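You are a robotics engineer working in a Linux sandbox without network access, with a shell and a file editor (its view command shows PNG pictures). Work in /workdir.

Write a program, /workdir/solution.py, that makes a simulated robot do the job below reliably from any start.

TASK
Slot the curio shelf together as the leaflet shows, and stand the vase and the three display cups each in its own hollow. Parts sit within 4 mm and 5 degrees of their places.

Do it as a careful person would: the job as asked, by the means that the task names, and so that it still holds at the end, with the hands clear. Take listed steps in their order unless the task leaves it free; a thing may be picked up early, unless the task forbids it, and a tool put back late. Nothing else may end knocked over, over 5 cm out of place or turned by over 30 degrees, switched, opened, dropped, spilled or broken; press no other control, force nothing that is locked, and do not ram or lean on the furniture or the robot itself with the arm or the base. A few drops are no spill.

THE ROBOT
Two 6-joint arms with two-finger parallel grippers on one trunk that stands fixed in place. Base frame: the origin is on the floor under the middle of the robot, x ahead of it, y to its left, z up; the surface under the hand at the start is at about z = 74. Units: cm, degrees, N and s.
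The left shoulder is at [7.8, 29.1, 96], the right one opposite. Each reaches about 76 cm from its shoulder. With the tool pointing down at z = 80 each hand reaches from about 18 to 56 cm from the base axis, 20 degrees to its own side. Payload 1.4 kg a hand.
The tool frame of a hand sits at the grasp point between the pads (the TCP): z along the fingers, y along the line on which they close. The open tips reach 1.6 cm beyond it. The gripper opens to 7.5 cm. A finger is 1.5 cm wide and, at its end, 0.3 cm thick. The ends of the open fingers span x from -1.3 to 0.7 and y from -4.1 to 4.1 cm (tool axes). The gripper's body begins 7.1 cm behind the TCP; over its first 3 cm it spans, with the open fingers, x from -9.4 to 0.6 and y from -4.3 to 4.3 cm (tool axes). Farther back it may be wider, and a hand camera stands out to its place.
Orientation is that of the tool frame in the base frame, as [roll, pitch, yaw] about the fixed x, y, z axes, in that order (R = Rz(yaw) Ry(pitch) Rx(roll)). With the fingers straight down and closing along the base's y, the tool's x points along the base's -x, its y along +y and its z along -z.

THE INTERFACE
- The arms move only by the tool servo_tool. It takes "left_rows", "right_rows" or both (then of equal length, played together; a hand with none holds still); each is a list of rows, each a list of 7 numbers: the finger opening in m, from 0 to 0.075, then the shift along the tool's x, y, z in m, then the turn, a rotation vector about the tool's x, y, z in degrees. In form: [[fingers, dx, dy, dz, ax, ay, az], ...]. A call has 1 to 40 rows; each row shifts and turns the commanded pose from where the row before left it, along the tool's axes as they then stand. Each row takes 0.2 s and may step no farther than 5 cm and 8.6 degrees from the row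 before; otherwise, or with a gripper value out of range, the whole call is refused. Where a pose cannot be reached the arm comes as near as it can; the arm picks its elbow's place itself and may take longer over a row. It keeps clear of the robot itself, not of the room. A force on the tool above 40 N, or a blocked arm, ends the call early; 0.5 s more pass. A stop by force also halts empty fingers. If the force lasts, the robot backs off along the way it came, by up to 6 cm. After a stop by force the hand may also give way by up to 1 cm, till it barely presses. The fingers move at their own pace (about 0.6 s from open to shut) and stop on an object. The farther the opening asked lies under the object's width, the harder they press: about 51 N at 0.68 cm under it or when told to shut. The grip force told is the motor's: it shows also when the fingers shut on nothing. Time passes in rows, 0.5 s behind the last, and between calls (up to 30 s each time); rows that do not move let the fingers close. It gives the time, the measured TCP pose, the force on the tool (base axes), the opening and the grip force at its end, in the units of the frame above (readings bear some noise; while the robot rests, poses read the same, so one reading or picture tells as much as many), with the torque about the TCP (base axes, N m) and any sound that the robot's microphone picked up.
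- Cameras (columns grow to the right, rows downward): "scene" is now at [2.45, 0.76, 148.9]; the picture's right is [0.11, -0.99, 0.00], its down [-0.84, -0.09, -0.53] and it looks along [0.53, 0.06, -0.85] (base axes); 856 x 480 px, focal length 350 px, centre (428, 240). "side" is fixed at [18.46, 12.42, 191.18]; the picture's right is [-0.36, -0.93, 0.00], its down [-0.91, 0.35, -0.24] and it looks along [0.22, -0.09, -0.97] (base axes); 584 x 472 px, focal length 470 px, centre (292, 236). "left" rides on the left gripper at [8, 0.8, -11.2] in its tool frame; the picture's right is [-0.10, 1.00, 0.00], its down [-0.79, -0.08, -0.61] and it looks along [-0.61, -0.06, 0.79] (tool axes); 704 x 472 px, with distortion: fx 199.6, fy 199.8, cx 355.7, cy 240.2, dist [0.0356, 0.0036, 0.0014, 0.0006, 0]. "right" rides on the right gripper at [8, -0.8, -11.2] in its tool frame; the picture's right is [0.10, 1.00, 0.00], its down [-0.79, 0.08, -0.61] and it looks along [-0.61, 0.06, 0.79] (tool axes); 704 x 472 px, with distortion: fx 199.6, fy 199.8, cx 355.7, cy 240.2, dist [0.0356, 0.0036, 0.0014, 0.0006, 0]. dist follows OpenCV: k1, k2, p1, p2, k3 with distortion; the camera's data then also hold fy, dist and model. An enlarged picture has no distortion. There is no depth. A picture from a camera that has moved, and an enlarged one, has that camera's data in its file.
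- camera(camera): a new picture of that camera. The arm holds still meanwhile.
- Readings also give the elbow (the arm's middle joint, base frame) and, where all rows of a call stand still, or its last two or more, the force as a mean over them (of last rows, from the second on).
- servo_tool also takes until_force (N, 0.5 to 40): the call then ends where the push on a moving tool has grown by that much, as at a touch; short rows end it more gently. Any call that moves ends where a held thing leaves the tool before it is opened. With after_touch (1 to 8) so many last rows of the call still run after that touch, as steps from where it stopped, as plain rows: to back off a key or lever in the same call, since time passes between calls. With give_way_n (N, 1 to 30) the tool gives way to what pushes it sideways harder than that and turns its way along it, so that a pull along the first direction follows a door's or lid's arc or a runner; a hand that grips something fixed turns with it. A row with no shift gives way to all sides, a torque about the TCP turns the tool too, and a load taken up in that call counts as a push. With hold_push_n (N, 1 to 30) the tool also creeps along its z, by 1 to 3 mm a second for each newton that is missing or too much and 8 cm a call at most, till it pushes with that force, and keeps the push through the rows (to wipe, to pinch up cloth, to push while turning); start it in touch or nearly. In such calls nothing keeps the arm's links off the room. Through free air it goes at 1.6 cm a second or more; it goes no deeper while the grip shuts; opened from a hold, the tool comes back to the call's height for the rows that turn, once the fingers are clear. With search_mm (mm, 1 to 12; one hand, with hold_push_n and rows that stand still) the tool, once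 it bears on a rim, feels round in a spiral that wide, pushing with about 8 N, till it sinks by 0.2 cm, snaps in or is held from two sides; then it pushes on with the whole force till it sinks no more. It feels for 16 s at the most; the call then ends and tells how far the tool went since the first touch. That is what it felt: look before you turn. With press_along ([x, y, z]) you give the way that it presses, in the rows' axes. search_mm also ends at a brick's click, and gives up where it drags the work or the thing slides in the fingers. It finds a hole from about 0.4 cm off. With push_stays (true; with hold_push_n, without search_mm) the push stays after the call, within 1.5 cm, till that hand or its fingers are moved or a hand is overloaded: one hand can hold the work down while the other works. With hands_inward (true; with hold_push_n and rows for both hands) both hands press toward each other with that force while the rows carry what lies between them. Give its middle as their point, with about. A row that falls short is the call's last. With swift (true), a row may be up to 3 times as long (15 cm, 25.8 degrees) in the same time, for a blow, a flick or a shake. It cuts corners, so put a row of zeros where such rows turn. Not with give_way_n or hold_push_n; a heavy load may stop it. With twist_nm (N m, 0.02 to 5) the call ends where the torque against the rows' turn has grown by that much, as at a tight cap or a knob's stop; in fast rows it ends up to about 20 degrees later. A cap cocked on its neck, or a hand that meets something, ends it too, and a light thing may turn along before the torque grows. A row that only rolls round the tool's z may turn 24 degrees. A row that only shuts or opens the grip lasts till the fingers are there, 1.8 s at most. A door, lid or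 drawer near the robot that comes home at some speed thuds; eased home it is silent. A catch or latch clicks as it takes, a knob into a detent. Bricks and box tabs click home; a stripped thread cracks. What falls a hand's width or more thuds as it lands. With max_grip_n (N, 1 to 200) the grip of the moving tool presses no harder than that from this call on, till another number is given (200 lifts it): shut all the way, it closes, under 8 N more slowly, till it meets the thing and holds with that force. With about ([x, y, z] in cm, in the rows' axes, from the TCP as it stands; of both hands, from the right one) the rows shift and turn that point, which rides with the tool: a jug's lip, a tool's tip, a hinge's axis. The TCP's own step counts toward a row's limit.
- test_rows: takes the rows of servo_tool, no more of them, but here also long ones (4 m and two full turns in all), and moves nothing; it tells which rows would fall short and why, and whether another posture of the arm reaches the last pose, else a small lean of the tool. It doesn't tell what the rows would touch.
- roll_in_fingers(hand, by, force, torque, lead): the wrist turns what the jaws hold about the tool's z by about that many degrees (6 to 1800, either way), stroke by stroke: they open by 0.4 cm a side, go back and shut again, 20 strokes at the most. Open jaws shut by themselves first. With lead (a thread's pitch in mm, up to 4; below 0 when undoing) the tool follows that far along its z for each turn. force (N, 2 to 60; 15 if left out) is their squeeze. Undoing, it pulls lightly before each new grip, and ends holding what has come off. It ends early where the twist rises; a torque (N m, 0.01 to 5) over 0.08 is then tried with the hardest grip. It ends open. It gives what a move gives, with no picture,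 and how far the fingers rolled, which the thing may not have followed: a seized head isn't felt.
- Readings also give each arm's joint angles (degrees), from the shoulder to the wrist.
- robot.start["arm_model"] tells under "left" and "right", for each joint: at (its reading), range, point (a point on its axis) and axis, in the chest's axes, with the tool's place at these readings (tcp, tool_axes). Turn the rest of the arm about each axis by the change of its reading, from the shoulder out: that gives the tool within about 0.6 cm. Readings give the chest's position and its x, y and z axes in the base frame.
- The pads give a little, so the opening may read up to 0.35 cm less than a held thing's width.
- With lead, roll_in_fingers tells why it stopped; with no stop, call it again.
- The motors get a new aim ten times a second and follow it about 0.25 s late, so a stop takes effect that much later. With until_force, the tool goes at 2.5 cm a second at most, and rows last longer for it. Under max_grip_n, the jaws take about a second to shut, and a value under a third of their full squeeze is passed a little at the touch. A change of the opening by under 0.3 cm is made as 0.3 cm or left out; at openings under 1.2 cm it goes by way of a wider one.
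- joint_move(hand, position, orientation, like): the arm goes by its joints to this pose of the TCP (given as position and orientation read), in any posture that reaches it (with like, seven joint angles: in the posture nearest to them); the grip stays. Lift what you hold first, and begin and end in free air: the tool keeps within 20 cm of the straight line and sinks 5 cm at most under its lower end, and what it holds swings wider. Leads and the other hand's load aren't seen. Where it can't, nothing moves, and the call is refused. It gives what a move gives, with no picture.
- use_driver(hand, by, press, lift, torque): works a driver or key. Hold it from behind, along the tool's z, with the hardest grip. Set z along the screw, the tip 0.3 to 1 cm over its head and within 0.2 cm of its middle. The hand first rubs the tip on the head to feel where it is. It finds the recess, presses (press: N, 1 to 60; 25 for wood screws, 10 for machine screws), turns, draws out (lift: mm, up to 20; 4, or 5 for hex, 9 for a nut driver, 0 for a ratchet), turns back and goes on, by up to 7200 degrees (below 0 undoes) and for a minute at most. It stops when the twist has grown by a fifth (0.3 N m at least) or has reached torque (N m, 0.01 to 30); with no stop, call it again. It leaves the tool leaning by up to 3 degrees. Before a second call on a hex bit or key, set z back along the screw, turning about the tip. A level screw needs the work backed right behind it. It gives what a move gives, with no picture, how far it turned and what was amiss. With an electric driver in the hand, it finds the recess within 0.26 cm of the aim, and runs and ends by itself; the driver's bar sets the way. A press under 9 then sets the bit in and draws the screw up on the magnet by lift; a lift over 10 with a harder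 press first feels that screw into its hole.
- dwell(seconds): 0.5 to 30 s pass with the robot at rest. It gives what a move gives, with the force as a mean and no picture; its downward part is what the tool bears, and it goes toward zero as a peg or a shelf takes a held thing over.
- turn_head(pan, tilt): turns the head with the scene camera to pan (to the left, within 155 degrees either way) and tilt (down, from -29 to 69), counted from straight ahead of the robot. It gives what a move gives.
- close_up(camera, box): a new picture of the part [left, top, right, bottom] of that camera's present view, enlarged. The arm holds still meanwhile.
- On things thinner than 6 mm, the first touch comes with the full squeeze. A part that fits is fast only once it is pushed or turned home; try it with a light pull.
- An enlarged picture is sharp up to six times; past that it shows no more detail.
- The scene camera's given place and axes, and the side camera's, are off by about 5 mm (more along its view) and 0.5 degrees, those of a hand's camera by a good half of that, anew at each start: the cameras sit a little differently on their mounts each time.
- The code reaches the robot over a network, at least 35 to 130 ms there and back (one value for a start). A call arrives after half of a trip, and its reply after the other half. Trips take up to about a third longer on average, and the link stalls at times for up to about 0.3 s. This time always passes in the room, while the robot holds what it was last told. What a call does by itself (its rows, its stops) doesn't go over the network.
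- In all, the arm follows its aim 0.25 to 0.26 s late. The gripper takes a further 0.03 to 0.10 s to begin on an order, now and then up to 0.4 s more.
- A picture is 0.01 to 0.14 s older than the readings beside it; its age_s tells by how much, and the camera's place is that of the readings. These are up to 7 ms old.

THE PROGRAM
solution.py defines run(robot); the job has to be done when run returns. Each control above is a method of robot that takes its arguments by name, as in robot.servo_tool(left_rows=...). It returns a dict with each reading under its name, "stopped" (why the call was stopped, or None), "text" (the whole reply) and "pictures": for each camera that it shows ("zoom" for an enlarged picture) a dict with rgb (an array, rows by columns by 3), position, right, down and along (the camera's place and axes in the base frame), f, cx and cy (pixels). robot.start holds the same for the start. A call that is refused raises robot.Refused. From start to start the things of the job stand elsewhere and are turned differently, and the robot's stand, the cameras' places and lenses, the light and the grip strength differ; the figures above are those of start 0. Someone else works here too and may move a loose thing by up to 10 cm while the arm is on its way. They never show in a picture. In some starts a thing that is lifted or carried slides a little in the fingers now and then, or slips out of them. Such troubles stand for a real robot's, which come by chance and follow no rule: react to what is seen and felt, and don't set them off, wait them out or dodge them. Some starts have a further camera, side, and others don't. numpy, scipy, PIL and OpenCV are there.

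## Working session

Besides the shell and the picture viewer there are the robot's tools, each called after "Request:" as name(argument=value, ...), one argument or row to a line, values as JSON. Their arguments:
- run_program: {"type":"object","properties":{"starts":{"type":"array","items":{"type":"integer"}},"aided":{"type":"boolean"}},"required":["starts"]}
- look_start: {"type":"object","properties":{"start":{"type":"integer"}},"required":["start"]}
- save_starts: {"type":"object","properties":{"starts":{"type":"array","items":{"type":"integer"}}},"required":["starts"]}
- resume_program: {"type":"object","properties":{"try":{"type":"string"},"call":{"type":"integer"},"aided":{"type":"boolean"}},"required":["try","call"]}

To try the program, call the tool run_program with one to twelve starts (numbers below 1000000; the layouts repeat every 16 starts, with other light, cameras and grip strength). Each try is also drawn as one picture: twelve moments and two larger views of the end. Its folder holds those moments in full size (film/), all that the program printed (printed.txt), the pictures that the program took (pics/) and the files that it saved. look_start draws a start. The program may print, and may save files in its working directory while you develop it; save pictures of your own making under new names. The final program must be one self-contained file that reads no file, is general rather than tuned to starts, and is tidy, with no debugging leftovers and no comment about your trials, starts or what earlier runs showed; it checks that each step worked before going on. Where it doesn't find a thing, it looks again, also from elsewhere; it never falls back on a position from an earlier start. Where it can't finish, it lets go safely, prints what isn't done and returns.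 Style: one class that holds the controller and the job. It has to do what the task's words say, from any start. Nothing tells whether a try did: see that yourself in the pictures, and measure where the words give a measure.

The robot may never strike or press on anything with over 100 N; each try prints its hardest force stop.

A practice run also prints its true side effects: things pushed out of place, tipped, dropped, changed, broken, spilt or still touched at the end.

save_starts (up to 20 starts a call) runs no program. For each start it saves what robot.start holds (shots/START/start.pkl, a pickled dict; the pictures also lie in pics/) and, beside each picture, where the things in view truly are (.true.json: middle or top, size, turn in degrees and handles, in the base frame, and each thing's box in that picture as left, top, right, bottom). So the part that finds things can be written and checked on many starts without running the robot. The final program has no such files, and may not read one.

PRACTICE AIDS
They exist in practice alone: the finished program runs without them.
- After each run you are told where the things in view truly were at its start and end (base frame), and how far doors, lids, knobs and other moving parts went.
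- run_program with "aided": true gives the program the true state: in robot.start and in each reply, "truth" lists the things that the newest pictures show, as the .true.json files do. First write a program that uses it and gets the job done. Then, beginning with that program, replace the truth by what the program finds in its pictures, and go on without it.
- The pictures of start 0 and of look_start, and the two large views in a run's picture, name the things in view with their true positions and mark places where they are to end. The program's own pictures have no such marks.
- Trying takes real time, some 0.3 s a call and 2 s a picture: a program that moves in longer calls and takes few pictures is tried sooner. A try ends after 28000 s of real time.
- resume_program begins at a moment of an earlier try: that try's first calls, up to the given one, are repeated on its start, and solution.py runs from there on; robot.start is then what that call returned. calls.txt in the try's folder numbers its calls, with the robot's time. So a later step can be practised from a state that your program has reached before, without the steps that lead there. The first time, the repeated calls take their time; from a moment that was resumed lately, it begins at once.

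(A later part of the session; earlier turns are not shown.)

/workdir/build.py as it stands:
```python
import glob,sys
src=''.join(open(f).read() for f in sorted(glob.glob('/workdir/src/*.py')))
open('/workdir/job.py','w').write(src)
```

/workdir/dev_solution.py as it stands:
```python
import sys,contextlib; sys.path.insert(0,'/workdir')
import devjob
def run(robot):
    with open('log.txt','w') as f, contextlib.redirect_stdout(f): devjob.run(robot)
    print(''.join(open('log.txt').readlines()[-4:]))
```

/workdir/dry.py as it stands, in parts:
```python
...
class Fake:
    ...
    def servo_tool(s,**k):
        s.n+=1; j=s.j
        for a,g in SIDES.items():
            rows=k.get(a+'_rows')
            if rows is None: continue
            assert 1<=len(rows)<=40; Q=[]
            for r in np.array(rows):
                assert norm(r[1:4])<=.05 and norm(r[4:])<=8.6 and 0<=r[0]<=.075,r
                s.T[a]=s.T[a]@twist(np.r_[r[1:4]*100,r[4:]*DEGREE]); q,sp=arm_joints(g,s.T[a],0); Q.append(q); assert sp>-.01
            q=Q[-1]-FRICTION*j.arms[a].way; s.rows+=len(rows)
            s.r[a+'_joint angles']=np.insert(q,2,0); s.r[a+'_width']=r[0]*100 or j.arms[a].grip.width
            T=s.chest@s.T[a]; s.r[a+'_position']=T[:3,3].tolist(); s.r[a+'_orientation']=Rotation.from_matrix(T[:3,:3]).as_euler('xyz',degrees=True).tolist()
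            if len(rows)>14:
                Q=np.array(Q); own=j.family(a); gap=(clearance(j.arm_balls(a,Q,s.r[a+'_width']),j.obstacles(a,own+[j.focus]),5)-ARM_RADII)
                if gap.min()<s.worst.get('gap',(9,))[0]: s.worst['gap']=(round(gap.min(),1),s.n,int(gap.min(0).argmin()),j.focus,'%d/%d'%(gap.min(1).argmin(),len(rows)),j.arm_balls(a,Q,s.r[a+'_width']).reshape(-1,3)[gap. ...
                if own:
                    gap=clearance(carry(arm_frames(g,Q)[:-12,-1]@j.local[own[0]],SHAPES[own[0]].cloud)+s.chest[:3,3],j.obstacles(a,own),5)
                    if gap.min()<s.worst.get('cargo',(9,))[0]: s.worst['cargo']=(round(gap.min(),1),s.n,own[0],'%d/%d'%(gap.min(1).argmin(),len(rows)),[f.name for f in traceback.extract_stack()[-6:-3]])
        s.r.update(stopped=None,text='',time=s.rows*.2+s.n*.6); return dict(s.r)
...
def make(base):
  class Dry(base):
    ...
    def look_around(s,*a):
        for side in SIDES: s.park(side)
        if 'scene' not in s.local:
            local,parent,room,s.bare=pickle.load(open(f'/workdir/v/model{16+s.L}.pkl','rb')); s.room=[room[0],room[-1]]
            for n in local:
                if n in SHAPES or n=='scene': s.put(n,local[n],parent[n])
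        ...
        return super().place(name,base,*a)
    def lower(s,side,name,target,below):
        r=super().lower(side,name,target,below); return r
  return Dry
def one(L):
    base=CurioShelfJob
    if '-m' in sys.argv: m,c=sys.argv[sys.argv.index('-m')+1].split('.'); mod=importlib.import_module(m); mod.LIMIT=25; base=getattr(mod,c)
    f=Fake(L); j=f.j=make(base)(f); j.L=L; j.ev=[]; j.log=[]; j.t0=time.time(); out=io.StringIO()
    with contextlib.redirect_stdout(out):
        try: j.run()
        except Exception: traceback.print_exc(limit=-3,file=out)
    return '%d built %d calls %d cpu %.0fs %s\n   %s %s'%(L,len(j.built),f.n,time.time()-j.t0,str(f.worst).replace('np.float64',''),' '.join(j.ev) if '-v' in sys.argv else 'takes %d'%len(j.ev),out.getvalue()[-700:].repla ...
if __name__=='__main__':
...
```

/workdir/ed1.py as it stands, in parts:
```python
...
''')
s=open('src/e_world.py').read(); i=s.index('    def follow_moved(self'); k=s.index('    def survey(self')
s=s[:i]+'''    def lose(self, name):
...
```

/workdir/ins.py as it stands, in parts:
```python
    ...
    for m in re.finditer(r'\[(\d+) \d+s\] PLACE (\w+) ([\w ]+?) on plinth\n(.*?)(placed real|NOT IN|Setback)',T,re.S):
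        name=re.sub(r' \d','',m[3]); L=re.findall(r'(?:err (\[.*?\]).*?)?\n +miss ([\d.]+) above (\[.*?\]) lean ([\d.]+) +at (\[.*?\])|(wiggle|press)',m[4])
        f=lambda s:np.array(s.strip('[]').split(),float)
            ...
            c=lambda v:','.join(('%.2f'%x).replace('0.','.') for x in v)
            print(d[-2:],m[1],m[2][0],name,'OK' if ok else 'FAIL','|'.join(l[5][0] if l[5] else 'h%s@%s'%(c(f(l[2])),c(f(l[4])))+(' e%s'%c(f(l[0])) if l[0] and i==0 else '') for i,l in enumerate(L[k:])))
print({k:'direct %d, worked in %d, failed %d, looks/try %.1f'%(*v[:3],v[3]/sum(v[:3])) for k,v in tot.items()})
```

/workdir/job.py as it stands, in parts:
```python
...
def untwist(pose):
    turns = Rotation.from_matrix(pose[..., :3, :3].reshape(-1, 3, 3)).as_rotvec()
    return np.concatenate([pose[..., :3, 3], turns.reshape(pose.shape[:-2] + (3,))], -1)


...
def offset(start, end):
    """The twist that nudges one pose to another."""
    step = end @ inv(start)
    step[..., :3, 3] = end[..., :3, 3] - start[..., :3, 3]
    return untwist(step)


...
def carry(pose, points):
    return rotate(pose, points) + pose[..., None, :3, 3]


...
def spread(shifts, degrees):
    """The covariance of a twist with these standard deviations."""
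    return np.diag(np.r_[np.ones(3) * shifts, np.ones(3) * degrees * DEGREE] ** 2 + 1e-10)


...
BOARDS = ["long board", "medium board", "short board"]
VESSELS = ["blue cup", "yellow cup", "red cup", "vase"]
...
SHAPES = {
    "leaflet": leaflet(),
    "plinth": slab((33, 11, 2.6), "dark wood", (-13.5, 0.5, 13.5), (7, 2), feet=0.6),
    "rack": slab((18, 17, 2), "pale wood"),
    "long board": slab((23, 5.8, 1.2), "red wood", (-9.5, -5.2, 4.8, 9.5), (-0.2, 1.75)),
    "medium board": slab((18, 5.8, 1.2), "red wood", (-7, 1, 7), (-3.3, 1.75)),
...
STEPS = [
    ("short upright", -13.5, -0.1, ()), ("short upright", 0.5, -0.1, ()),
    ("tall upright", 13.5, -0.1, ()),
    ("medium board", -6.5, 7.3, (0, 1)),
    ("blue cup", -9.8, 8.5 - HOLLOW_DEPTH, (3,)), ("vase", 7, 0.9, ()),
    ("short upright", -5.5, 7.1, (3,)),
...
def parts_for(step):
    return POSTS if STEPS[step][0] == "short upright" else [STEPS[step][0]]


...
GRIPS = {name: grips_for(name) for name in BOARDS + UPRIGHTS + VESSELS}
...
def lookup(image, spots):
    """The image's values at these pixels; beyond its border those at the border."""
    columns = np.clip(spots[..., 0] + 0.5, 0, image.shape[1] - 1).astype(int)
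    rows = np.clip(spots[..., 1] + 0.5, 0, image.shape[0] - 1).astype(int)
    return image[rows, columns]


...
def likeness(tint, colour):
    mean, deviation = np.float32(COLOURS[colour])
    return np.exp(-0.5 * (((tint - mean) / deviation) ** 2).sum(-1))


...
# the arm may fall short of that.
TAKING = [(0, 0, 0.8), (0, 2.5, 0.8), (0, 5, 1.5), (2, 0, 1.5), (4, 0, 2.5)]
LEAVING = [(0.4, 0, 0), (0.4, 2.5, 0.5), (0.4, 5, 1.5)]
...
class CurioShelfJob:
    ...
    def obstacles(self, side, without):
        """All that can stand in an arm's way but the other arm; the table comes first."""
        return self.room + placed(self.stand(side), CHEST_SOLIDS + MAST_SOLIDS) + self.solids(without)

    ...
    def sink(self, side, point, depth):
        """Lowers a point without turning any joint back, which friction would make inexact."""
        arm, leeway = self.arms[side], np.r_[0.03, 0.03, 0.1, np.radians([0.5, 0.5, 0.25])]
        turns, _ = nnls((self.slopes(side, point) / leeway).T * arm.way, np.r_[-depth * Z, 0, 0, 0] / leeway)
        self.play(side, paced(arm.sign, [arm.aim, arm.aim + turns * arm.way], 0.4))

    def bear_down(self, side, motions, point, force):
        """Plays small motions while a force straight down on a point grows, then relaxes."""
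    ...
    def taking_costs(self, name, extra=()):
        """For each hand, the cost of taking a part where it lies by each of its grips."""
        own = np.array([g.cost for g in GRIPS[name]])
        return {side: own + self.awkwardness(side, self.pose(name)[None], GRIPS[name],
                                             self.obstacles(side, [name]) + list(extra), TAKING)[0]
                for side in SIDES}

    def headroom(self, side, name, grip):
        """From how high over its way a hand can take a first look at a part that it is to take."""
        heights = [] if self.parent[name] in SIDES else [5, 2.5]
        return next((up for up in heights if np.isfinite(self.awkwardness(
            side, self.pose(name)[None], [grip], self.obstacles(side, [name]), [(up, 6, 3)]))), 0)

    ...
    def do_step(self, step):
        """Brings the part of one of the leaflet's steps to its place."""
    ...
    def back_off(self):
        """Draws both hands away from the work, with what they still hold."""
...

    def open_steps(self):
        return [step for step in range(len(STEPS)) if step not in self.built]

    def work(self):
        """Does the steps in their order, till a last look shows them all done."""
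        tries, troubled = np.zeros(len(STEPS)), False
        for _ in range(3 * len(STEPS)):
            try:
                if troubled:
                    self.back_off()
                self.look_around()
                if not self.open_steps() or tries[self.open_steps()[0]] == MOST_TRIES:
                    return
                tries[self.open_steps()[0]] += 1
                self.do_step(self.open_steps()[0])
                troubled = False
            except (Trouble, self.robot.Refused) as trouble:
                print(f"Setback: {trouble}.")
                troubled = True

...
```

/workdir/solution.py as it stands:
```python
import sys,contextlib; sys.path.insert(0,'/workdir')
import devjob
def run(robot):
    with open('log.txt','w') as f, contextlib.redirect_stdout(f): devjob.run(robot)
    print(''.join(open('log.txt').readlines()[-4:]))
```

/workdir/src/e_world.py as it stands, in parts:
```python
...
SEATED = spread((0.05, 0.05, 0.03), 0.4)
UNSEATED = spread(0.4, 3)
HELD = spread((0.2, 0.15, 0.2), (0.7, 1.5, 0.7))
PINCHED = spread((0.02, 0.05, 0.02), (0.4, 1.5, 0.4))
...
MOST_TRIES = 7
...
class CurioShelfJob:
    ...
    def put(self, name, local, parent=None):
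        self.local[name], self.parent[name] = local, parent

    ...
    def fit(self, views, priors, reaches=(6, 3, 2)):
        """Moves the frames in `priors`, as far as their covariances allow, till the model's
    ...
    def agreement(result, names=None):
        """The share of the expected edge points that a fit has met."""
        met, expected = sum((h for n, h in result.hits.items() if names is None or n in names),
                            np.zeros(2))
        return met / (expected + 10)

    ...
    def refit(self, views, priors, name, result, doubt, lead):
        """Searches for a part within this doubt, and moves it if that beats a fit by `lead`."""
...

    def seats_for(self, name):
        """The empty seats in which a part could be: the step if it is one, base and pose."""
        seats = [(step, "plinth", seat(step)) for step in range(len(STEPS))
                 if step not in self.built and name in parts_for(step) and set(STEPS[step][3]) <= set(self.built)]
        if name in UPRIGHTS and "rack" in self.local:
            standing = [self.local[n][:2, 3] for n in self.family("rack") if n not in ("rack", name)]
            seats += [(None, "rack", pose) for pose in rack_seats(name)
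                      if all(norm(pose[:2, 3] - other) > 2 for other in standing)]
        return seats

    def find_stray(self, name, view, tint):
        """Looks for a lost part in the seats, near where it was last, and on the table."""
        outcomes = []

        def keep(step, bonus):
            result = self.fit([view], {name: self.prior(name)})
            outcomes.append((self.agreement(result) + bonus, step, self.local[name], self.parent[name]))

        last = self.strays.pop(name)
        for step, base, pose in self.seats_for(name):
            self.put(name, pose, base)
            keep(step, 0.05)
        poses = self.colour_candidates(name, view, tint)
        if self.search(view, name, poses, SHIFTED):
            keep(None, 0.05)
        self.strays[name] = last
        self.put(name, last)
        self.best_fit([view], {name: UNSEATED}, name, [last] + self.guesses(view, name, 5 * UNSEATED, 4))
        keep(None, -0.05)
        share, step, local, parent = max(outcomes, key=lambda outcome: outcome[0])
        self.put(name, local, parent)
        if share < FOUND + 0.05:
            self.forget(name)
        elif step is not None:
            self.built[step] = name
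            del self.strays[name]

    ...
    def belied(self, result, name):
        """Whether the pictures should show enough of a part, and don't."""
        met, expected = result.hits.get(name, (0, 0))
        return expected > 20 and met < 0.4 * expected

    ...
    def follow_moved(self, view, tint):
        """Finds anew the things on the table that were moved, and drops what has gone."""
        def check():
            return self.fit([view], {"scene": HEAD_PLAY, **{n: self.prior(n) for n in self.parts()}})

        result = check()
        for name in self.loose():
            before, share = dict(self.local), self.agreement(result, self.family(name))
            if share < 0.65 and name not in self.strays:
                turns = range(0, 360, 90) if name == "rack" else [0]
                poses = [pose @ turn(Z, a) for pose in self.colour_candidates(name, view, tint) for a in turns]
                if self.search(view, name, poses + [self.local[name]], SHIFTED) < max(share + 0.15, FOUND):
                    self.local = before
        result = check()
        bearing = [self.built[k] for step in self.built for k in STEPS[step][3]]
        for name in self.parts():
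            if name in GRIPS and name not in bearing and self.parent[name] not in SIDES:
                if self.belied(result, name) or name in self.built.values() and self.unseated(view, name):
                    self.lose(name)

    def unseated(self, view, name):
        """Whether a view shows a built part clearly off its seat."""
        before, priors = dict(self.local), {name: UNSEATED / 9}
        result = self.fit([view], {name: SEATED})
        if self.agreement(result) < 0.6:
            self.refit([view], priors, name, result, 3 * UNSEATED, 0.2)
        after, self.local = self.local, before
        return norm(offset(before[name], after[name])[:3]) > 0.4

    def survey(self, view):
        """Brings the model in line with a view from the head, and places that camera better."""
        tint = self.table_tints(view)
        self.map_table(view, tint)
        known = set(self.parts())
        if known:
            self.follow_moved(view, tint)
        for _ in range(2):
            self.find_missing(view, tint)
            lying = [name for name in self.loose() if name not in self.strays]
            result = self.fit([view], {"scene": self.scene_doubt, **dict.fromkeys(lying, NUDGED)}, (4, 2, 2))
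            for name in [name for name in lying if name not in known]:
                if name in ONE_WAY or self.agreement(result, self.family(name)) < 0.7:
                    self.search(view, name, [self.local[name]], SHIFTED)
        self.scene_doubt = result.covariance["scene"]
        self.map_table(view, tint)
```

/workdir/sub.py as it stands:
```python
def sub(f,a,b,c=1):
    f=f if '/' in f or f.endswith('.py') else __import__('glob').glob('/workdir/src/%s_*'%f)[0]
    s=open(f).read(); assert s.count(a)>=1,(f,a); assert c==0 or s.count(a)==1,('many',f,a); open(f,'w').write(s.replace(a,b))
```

```bash
cd /workdir; cat > ed5.py <<'E'
from sub import sub
s=open('src/e_world.py').read()
a=s.index('    def unseated(self'); b=s.index('    def survey(self')
s=s[:a]+'''    def unseated(self, view, tint, name):
        """Whether a view shows a built part clearly off its seat, or gone."""
        before = dict(self.local)
        result = seated = self.fit([view], {name: SEATED})
        if self.agreement(seated) < 0.45:
            result = self.refit([view], {name: ASKEW / 9}, name, seated, ASKEW, 0)
        after, self.local = self.local, before
        if norm(offset(before[name], after[name])[:2]) > 0.55:
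            return self.agreement(result) > self.agreement(seated) + 0.15 or self.belied(result, name)
        spots = self.spots(view, carry(self.pose(name), SHAPES[name].inside))
        coloured = name in VESSELS and likeness(lookup(tint, spots), SHAPES[name].colour).mean() > 0.25
        return self.belied(result, name) and not coloured

'''+s[b:]
open('src/e_world.py','w').write(s)
sub('e','''                if self.belied(result, name) or name in self.built.values() and self.unseated(view, name):''','''                if self.unseated(view, tint, name) if name in self.built.values() else self.belied(result, name):''')
sub('e','HELD = spread','ASKEW = spread((0.8, 0.8, 0.15), (5, 5, 0))\nHELD = spread')
sub('e','''        for step, base, pose in self.seats_for(name):
            self.put(name, pose, base)
            keep(step, 0.05)
''','''        seats = self.seats_for(name)
        for step, base, pose in seats:
            self.put(name, pose, base)
            keep(step, 0.05)
''')
sub('e','''        keep(None, -0.05)
''','''        if all(norm(offset(self.pose(base) @ pose, self.pose(name))[:3]) > 0.45 for _, base, pose in seats):
            keep(None, -0.05)
''')
sub('h','''        tries, troubled = np.zeros(len(STEPS)), False
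        for _ in range(3 * len(STEPS)):
            try:
                if troubled:
                    self.back_off()
                self.look_around()
                if not self.open_steps() or tries[self.open_steps()[0]] == MOST_TRIES:
                    return
                tries[self.open_steps()[0]] += 1
                self.do_step(self.open_steps()[0])
''','''        tries, troubled = np.zeros(len(STEPS)), False
        for _ in range(4 * len(STEPS)):
            try:
                if troubled:
                    self.back_off()
                self.look_around()
                steps = [step for step in self.ready_steps() if tries[step] < MOST_TRIES]
                if not steps:
                    return
                tries[steps[0]] += 1
                self.do_step(steps[0])
''')
sub('h','''    def open_steps(self):
        return [step for step in range(len(STEPS)) if step not in self.built]

''','')
sub('e','''    def seats_for(self, name):''','''    def open_steps(self):
        return [step for step in range(len(STEPS)) if step not in self.built]

    def ready_steps(self):
        """The open steps whose parts have something to rest on."""
        return [step for step in self.open_steps() if set(STEPS[step][3]) <= set(self.built)]

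    def seats_for(self, name):''')
sub('e','''for step in range(len(STEPS))
                 if step not in self.built and name in parts_for(step) and set(STEPS[step][3]) <= set(self.built)]''','''for step in self.ready_steps()
                 if name in parts_for(step) and "plinth" in self.local]''')
sub('dry.py','''    def lower(s,side,name,target,below):
        r=super().lower(side,name,target,below); return r
''','''    def sink(s,side,point,depth):
        a=s.pose(side); super().sink(side,point,depth); m=s.pose(side)@inv(a); e=np.r_[carry(m,point[None])[0]-point+depth*Z,untwist(m)[3:]*57]
        s.robot.worst['sink']=np.maximum(s.robot.worst.get('sink',0),np.abs(e)*10)
''')
E
python ed5.py; OMP_NUM_THREADS=1 python dry.py -v
```

```text
< truncated: earlier output is in /tmp/bash_jobs.1000/fd65decac176/stdout >
't be put down. | Setback: the short upright 5 can't be put down. | Setback: the short upright 5 can't be put down. | Setback: the short upright 5 can't be put down. | Not in place: short upright, short upright, tall upright, medium board, blue cup, vase, short upright, long board, yellow cup, short upright, short upright, short board, red cup | 
5 built 0 calls 977 cpu 135s {'gap': ((-1.2), 774, 39, 'short upright 5', '25/34', [29.4, -9.9, 75.3], ['lower', 'press', 'bear_down']), 'cargo': ((-2.4), 976, 'short upright 5', '0/24', ['place', 'lower', 'lift_off']), 'sink': array([0.2, 0.2, 0. , 0.7, 0.5, 0. ])}
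   TL:u5/1.2 TR:u5/1.2 TL:u5/1.2 TR:u5/1.2 TL:u5/5.8 TR:u5/1.2 TL:u5/5.8 aside(rack) aside(rack) aside(rack) TR:u5/1.2 TL:u5/1.2 aside(rack) aside(rack) aside(rack) aside(rack) aside(rack) aside(rack) aside(rack) aside(rack) aside(rack) aside(rack) aside(rack) aside(rack) aside(rack) aside(rack) aside(rack) aside(rack) aside(rack) aside(rack) aside(rack) aside(rack) aside(rack) aside(rack) aside(rack) aside(rack) aside(rack) aside(rack) aside(rack) aside(rack) aside(rack) aside(rack) aside(rack) aside(rack) aside(rack) aside(rack) aside(rack) aside(rack) aside(rack) aside(rack) aside(rack) aside(rack) aside(rack) aside(rack) aside(rack) aside(rack) aside(rack) aside(rack) aside(rack) aside(rack) aside(rack) aside(rack) aside(rack) aside(rack) aside(rack) aside(rack) aside(rack) aside(rack) aside(rack) k: the short upright 5 can't be put down. | Setback: the short upright 5 can't be put down. | Setback: the short upright 5 can't be put down. | Setback: the short upright 5 can't be put down. | Setback: the short upright 5 can't be put down. | Setback: the short upright 5 can't be put down. | Setback: the short upright 5 can't be put down. | Setback: the short upright 5 can't be put down. | Setback: the short upright 5 can't be put down. | Setback: the short upright 5 can't be put down. | Setback: the short upright 5 can't be put down. | Not in place: short upright, short upright, tall upright, medium board, blue cup, vase, short upright, long board, yellow cup, short upright, short upright, short board, red cup | 
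6 built 0 calls 884 cpu 117s {'gap': ((-2.1), 499, 39, 'short upright 5', '28/34', [40.0, 5.1, 74.6], ['lower', 'press', 'bear_down']), 'cargo': ((-2.3), 883, 'short upright 5', '0/30', ['place', 'lower', 'lift_off']), 'sink': array([0.4, 0.2, 0. , 2.6, 3. , 0.1])}
   TL:u5/1.2 aside(rack) aside(rack) aside(rack) aside(rack) aside(rack) aside(rack) aside(rack) aside(rack) aside(rack) aside(rack) aside(rack) aside(rack) aside(rack) aside(rack) aside(rack) TR:u5/1.2 TL:u5/5.8 TR:u5/1.2 TL:u5/1.2 TR:u5/1.2 aside(rack) aside(rack) aside(rack) aside(rack) aside(rack) aside(rack) aside(rack) aside(rack) aside(rack) aside(rack) aside(rack) aside(rack) aside(rack) aside(rack) aside(rack) aside(rack) aside(rack) aside(rack) aside(rack) aside(rack) aside(rack) aside(rack) aside(rack) aside(rack) aside(rack) aside(rack) aside(rack) aside(rack) aside(rack) aside(rack) aside(rack) aside(rack) aside(rack) aside(rack) aside(rack) aside(rack) aside(rack) aside(rack) aside(rack) aside(rack) aside(rack) aside(rack) aside(rack) aside(rack) aside(rack) aside(rack) aside(rack) aside(rack) aside(rack) aside(rack) aside(rack) k: the short upright 5 can't be put down. | Setback: the short upright 5 can't be put down. | Setback: the short upright 5 can't be put down. | Setback: the short upright 5 can't be put down. | Setback: the short upright 5 can't be put down. | Setback: the short upright 5 can't be put down. | Setback: the short upright 5 can't be put down. | Setback: the short upright 5 can't be put down. | Setback: the short upright 5 can't be put down. | Setback: the short upright 5 can't be put down. | Setback: the short upright 5 can't be put down. | Not in place: short upright, short upright, tall upright, medium board, blue cup, vase, short upright, long board, yellow cup, short upright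, short upright, short board, red cup | 
Still running in the background as job /tmp/bash_jobs.1000/fd65decac176 (pid 6063).
```

```bash
cd /workdir; kill -- -$(cat /tmp/bash_jobs.1000/fd65decac176/pid); python - <<'E'
from sub import sub
sub('dry.py','''    def sink(s''','''    def bear_down(s,side,motions,point,force): super().bear_down(side,motions,point,0)
    def sink(s''')
sub('dry.py',"' '.join(j.ev) if","' '.join(j.ev[:30]) if")
sub('dry.py','[-700:]','[-300:]')
sub('dry.py','''        s.n+=1; j=s.j
''','''        s.n+=1; j=s.j; assert s.n<700
''')
E
OMP_NUM_THREADS=1 timeout 570 python dry.py -v | sed 's/array//; s/short upright /u/g'
```

```text
0 built 13 calls 194 cpu 27s {'gap': ((0.0), 179, 8, 'short board', '19/34', [50.4, 9.3, 96.0], ['press', 'bear_down', 'bear_down']), 'cargo': ((-1.3), 11, 'u5', '9/34', ['press', 'bear_down', 'bear_down']), 'sink': ([0.3, 0.2, 0.1, 0. , 0. , 0. ])}
   TL:u5/1.2 TL:u4/1.2 TR:tall/1.2 TL:medium/5.8 TR:medium/1.2 TL:blue TL:vase TL:u3/1.2 TL:long/5.8 TR:long/1.2 TL:yellow TR:u1/1.2 TL:u1/1.2 TR:u2/1.2 TL:short/5.8 TR:short/1.2 TL:red 
1 built 13 calls 193 cpu 27s {'gap': ((-2.5), 85, 38, 'u3', '24/40', [14.6, -25.2, 87.0], ['take', 'take', 'move']), 'cargo': ((-1.3), 11, 'u5', '2/34', ['press', 'bear_down', 'bear_down']), 'sink': ([0.3, 0.3, 0.1, 0. , 0. , 0. ])}
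   TL:u5/1.2 TR:u4/1.2 TR:tall/1.2 TL:medium/5.8 TR:medium/1.2 TL:blue TL:vase TL:u3/1.2 TL:long/5.8 TR:long/1.2 TL:yellow TR:u2/1.2 TR:u1/1.2 TL:u1/1.2 TL:short/5.8 TR:short/1.2 TL:red 
2 built 13 calls 178 cpu 23s {'gap': ((0.0), 163, 8, 'short board', '19/34', [54.7, -1.3, 96.0], ['press', 'bear_down', 'bear_down']), 'cargo': ((-1.3), 24, 'u4', '8/34', ['press', 'bear_down', 'bear_down']), 'sink': ([0.3, 0.2, 0. , 0. , 0. , 0. ])}
   TL:u5/1.2 TR:u4/1.2 TR:tall/1.2 TL:medium/5.8 TL:blue TL:vase TL:u3/5.8 TR:long/5.8 TL:long/1.2 TL:yellow TR:u2/1.2 TR:u1/1.2 TL:short/5.8 TR:short/1.2 TL:red 
3 built 13 calls 181 cpu 24s {'gap': ((0.0), 165, 8, 'short board', '19/34', [49.0, -5.2, 96.0], ['press', 'bear_down', 'bear_down']), 'cargo': ((-1.3), 24, 'u2', '18/34', ['press', 'bear_down', 'bear_down']), 'sink': ([0.2, 0.2, 0. , 0. , 0. , 0. ])}
   TL:u1/1.2 TR:u2/1.2 TR:tall/1.2 TL:medium/5.8 TL:blue TL:vase TR:u3/1.2 TR:long/5.8 TL:long/1.2 TL:yellow TR:u4/1.2 TR:u5/1.2 TL:short/5.8 TR:short/1.2 TL:red 
4 built 13 calls 202 cpu 24s {'gap': ((-0.3), 187, 5, 'short board', '12/34', [56.7, 26.2, 96.9], ['press', 'bear_down', 'bear_down']), 'cargo': ((-1.3), 46, 'tall upright', '3/34', ['press', 'bear_down', 'bear_down']), 'sink': ([0.3, 0.1, 0.1, 0.3, 1. , 0.2])}
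   TL:u5/1.2 TL:u4/1.2 TR:tall/1.2 TL:tall/1.2 TL:medium/5.8 TR:medium/1.2 TL:blue TL:vase TL:u3/1.2 TL:long/5.8 TR:long/1.2 TL:yellow TL:u2/1.2 TR:u1/1.2 TL:u1/1.2 TR:short/5.8 TL:short/1.2 TL:red 
5 built 13 calls 185 cpu 22s {'gap': ((0.1), 170, 8, 'short board', '19/34', [55.5, -3.0, 96.0], ['press', 'bear_down', 'bear_down']), 'cargo': ((-1.3), 24, 'u4', '7/34', ['press', 'bear_down', 'bear_down']), 'sink': ([0.3, 0.1, 0. , 0. , 0. , 0. ])}
   TL:u5/1.2 TR:u4/1.2 TR:tall/1.2 TL:medium/5.8 TR:medium/1.2 TL:blue TL:vase TR:u3/1.2 TL:long/5.8 TR:long/1.2 TL:yellow TR:u2/1.2 TR:u1/1.2 TL:short/5.8 TR:short/1.2 TL:red 
6 built 13 calls 178 cpu 21s {'gap': ((0.0), 163, 8, 'short board', '19/34', [54.1, 0.8, 96.0], ['press', 'bear_down', 'bear_down']), 'cargo': ((-1.3), 11, 'u5', '7/34', ['press', 'bear_down', 'bear_down']), 'sink': ([0.3, 0.2, 0. , 0. , 0. , 0. ])}
   TL:u5/1.2 TR:u4/1.2 TR:tall/1.2 TL:medium/5.8 TL:blue TL:vase TL:u3/5.8 TL:long/5.8 TR:long/1.2 TL:yellow TR:u2/1.2 TR:u1/1.2 TL:short/5.8 TR:short/1.2 TL:red 
7 built 13 calls 178 cpu 21s {'gap': ((0.1), 163, 8, 'short board', '19/34', [55.2, -10.4, 96.0], ['press', 'bear_down', 'bear_down']), 'cargo': ((-1.3), 11, 'u1', '8/34', ['press', 'bear_down', 'bear_down']), 'sink': ([0.3, 0.2, 0. , 0.5, 0.8, 0. ])}
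   TR:u1/1.2 TR:u2/1.2 TR:tall/1.2 TL:medium/5.8 TL:blue TL:vase TR:u5/1.2 TR:long/5.8 TL:long/1.2 TL:yellow TR:u3/1.2 TR:u4/1.2 TL:short/5.8 TR:short/1.2 TL:red 
8 built 13 calls 205 cpu 28s {'gap': ((0.1), 190, 8, 'short board', '19/34', [50.7, 7.0, 96.0], ['press', 'bear_down', 'bear_down']), 'cargo': ((-1.3), 11, 'u4', '8/34', ['press', 'bear_down', 'bear_down']), 'sink': ([0.3, 0.2, 0.1, 0.2, 0.4, 0. ])}
   TL:u4/1.2 TL:u5/1.2 TR:tall/1.2 TL:medium/5.8 TR:medium/1.2 TL:blue TL:vase TR:u1/1.2 TL:u1/1.2 TL:long/5.8 TR:long/1.2 TL:yellow TR:u3/1.2 TL:u3/1.2 TR:u2/1.2 TL:short/5.8 TR:short/1.2 TL:red 
9 built 13 calls 199 cpu 26s {'gap': ((-1.6), 157, 38, 'u1', '22/35', [15.6, -37.8, 86.1], ['take', 'take', 'move']), 'cargo': ((-1.3), 32, 'u4', '7/34', ['press', 'bear_down', 'bear_down']), 'sink': ([0.4, 0.2, 0.1, 0. , 0. , 0. ])}
   TR:u5/1.2 TL:u5/1.2 TR:u4/1.2 TR:tall/1.2 TL:medium/5.8 TR:medium/1.2 TL:blue TL:vase TR:u3/1.2 TL:u3/1.2 TL:long/5.8 TR:long/1.2 TL:yellow TR:u2/1.2 TR:u1/1.2 TL:short/5.8 TR:short/1.2 TL:red 
10 built 13 calls 179 cpu 21s {'gap': ((0.0), 164, 8, 'short board', '19/34', [53.5, -2.0, 96.0], ['press', 'bear_down', 'bear_down']), 'cargo': ((-1.3), 11, 'u5', '14/34', ['press', 'bear_down', 'bear_down']), 'sink': ([0.3, 0.2, 0. , 1.3, 1.2, 0.1])}
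   TL:u5/5.8 TR:u4/1.2 TR:tall/1.2 TL:medium/5.8 TL:blue TL:vase TR:u1/1.2 TR:long/5.8 TL:long/1.2 TL:yellow TR:u3/1.2 TR:u2/1.2 TL:short/5.8 TR:short/1.2 TL:red 
11 built 13 calls 191 cpu 27s {'gap': ((0.0), 176, 8, 'short board', '19/34', [49.5, 6.4, 96.0], ['press', 'bear_down', 'bear_down']), 'cargo': ((-1.3), 24, 'u3', '8/34', ['press', 'bear_down', 'bear_down']), 'sink': ([0.3, 0.3, 0.1, 0. , 0. , 0. ])}
   TL:u1/1.2 TR:u3/1.2 TR:tall/1.2 TL:long/1.35 aside(None) TL:medium/5.8 TL:blue TL:vase TL:u2/1.2 TL:long/5.8 TR:long/1.2 TL:yellow TR:u5/1.2 TR:u4/1.2 TL:short/5.8 TR:short/1.2 TL:red 
12 built 13 calls 194 cpu 22s {'gap': ((-0.2), 179, 13, 'short board', '19/34', [46.7, 6.5, 96.0], ['press', 'bear_down', 'bear_down']), 'cargo': ((-1.3), 11, 'u4', '9/34', ['press', 'bear_down', 'bear_down']), 'sink': ([0.3, 0.2, 0.1, 0. , 0. , 0. ])}
   TR:u4/1.2 TR:u1/1.2 TR:tall/1.2 TR:medium/5.8 aside(None) TR:medium/5.8 TL:blue TL:vase TR:u3/1.2 TL:long/5.8 TR:long/1.2 TL:yellow TR:u2/1.2 TL:u5/5.8 TR:short/5.8 TL:short/1.2 TL:red 
13 built 13 calls 186 cpu 23s {'gap': ((-0.0), 171, 8, 'short board', '19/34', [55.5, 3.6, 96.0], ['press', 'bear_down', 'bear_down']), 'cargo': ((-1.3), 11, 'u5', '2/34', ['press', 'bear_down', 'bear_down']), 'sink': ([1. , 0.8, 0.5, 0. , 0. , 0. ])}
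   TL:u5/1.2 TL:u4/1.2 TR:tall/1.2 TL:medium/5.8 TR:medium/1.2 TL:blue TL:vase TL:u3/1.2 TL:long/5.8 TR:long/1.2 TL:yellow TL:u2/1.2 TR:u1/1.2 TL:short/5.8 TR:short/1.2 TL:red 
14 built 13 calls 184 cpu 20s {'gap': ((0.0), 169, 12, 'short board', '10/34', [44.4, 18.1, 96.2], ['press', 'bear_down', 'bear_down']), 'cargo': ((-1.3), 11, 'u5', '9/34', ['press', 'bear_down', 'bear_down']), 'sink': ([0.3, 0.2, 0.1, 0. , 0. , 0. ])}
   TR:u5/1.2 TR:u4/1.2 TR:tall/1.2 TL:medium/5.8 TR:medium/1.2 TL:blue TL:vase TR:u3/1.2 TL:long/5.8 TL:yellow TR:u2/1.2 TL:u1/1.2 TL:short/5.8 TR:short/1.2 TL:red 
15 built 13 calls 172 cpu 20s {'gap': ((-0.0), 156, 8, 'short board', '19/34', [49.1, -0.6, 96.0], ['press', 'bear_down', 'bear_down']), 'cargo': ((-1.3), 24, 'u4', '8/34', ['press', 'bear_down', 'bear_down']), 'sink': ([0.3, 0.2, 0.1, 0.1, 0.3, 0. ])}
   TL:u5/1.2 TR:u4/1.2 TR:tall/1.2 TL:medium/5.8 TL:blue TL:vase TR:u3/1.2 TL:long/5.8 TL:yellow TR:u2/1.2 TR:u1/1.2 TL:short/5.8 TR:short/1.2 TL:red 
```

```bash
cd /workdir; python - <<'E'
from sub import sub
sub('e','TAKING = [(0, 0, 0.8), (0, 2.5, 0.8), (0, 5, 1.5), (2, 0, 1.5), (4, 0, 2.5)]','TAKING_LOW = [(0, 0, 0.8), (0, 2.5, 0.8), (0, 5.5, 1.5), (2, 0, 1.5), (4, 0, 2.5)]\nTAKING = TAKING_LOW + [(0, 7.5, 2.5)]')
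sub('g','''        own = np.array([g.cost for g in GRIPS[name]])
''','''        own = np.array([g.cost for g in GRIPS[name]])
        stations = TAKING_LOW if name in BOARDS else TAKING
''')
sub('g','list(extra), TAKING)','list(extra), stations)')
sub('g','[(up, 6, 3)]','[(up, 4.5, 3), (up, 7.5, 4)]')
sub('dry.py','if len(rows)>14:',"if len(rows)>14 and not any(f.name in('press','lift_off') for f in traceback.extract_stack()):")
sub('dry.py','''        s.robot.worst['sink']=np.maximum(s.robot.worst.get('sink',0),np.abs(e)*10)''','''        if np.abs(e).max()>.3: print('sink',e)''')
E
OMP_NUM_THREADS=1 timeout 570 python dry.py | sed 's/array//; s/short upright /u/g' | paste - - | cut -c1-260
```

```text
0 built 13 calls 194 cpu 25s {'gap': ((0.4), 124, 2, 'yellow cup', '12/16', [53.4, 10.3, 91.6], ['lower', 'line_up', 'move']), 'cargo': ((1.7), 111, 'long board', '3/16', ['lower', 'line_up', 'move'])}	   takes 17 
1 built 13 calls 201 cpu 26s {'gap': ((0.3), 123, 3, 'yellow cup', '12/16', [57.5, 3.3, 91.5], ['lower', 'line_up', 'move']), 'cargo': ((1.7), 88, 'u5', '23/36', ['lower', 'line_up', 'move'])}	   takes 18 
2 built 13 calls 178 cpu 20s {'gap': ((0.3), 117, 2, 'yellow cup', '12/16', [56.5, 0.5, 91.5], ['lower', 'line_up', 'move']), 'cargo': ((1.7), 84, 'u3', '0/16', ['lower', 'line_up', 'move'])}	   takes 15 
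3 built 13 calls 181 cpu 22s {'gap': ((0.3), 119, 2, 'yellow cup', '12/16', [50.8, -3.7, 91.5], ['lower', 'line_up', 'move']), 'cargo': ((0.2), 174, 'red cup', '0/15', ['do_step', 'pick', 'glide'])}	   takes 15 
4 built 13 calls 201 cpu 24s {'gap': ((0.1), 184, 5, 'short board', '12/16', [56.6, 25.9, 97.5], ['lower', 'line_up', 'move']), 'cargo': ((1.4), 99, 'u3', '0/16', ['lower', 'line_up', 'move'])}	   takes 18 
5 built 13 calls 185 cpu 21s {'gap': ((0.3), 124, 3, 'yellow cup', '12/16', [59.0, 4.3, 91.5], ['lower', 'line_up', 'move']), 'cargo': ((1.4), 91, 'u3', '0/16', ['lower', 'line_up', 'move'])}	   takes 16 
6 built 13 calls 178 cpu 20s {'gap': ((0.3), 117, 2, 'yellow cup', '12/16', [55.9, 2.6, 91.5], ['lower', 'line_up', 'move']), 'cargo': ((1.6), 104, 'long board', '3/16', ['lower', 'line_up', 'move'])}	   takes 15 
7 built 13 calls 178 cpu 20s {'gap': ((0.4), 61, 2, 'blue cup', '12/16', [53.1, 5.1, 84.4], ['lower', 'line_up', 'move']), 'cargo': ((1.4), 83, 'u5', '0/16', ['lower', 'line_up', 'move'])}	   takes 15 
8 built 13 calls 205 cpu 28s {'gap': ((0.4), 135, 2, 'yellow cup', '12/16', [53.6, 7.6, 91.5], ['lower', 'line_up', 'move']), 'cargo': ((1.5), 101, 'u1', '27/40', ['lower', 'line_up', 'move'])}	   takes 18 
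9 built 13 calls 208 cpu 25s {'gap': ((0.1), 200, 38, 'red cup', '12/16', [56.6, 30.9, 75.6], ['take', 'take', 'glide']), 'cargo': ((1.7), 106, 'u3', '0/16', ['lower', 'line_up', 'move'])}	   takes 19 
10 built 13 calls 179 cpu 22s {'gap': ((0.3), 118, 2, 'yellow cup', '12/16', [55.2, 0.0, 91.5], ['lower', 'line_up', 'move']), 'cargo': ((1.4), 84, 'u1', '0/16', ['lower', 'line_up', 'move'])}	   takes 15 
11 built 13 calls 191 cpu 28s {'gap': ((0.1), 48, 2, 'long board', '12/16', [40.5, 14.4, 74.2], ['lower', 'line_up', 'move']), 'cargo': ((1.6), 48, 'long board', '1/16', ['lower', 'line_up', 'move'])}	   takes 17 
12 built 13 calls 194 cpu 24s {'gap': ((0.1), 49, 3, 'medium board', '12/16', [34.9, -28.6, 74.2], ['lower', 'line_up', 'move']), 'cargo': ((1.7), 95, 'u3', '0/16', ['lower', 'line_up', 'move'])}	   takes 17 
13 built 13 calls 186 cpu 24s {'gap': ((0.3), 125, 3, 'yellow cup', '12/16', [60.3, 9.7, 91.5], ['lower', 'line_up', 'move']), 'cargo': ((0.6), 150, 'u1', '2/15', ['lower', 'sink', 'sink'])}	   takes 16 
14 built 13 calls 185 cpu 22s {'gap': ((0.2), 64, 19, 'blue cup', '11/15', [22.0, 57.6, 87.3], ['take', 'take', 'glide']), 'cargo': ((1.7), 92, 'u3', '0/16', ['lower', 'line_up', 'move'])}	   takes 15 
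15 built 13 calls 172 cpu 21s {'gap': ((0.4), 110, 3, 'yellow cup', '12/16', [53.2, 6.1, 91.6], ['lower', 'line_up', 'move']), 'cargo': ((0.2), 165, 'red cup', '0/15', ['do_step', 'pick', 'glide'])}	   takes 14 
```

```bash
cd /workdir; cp dev_solution.py solution.py
sed -i 's/(wiggle|press)/(wiggle|press \\d+ \\w)/; s/l\[5\]\[0\] if l\[5\]/"p"+l[5][6:].replace(" ","") if l[5]/' ins.py
```

```text
(no output)
```

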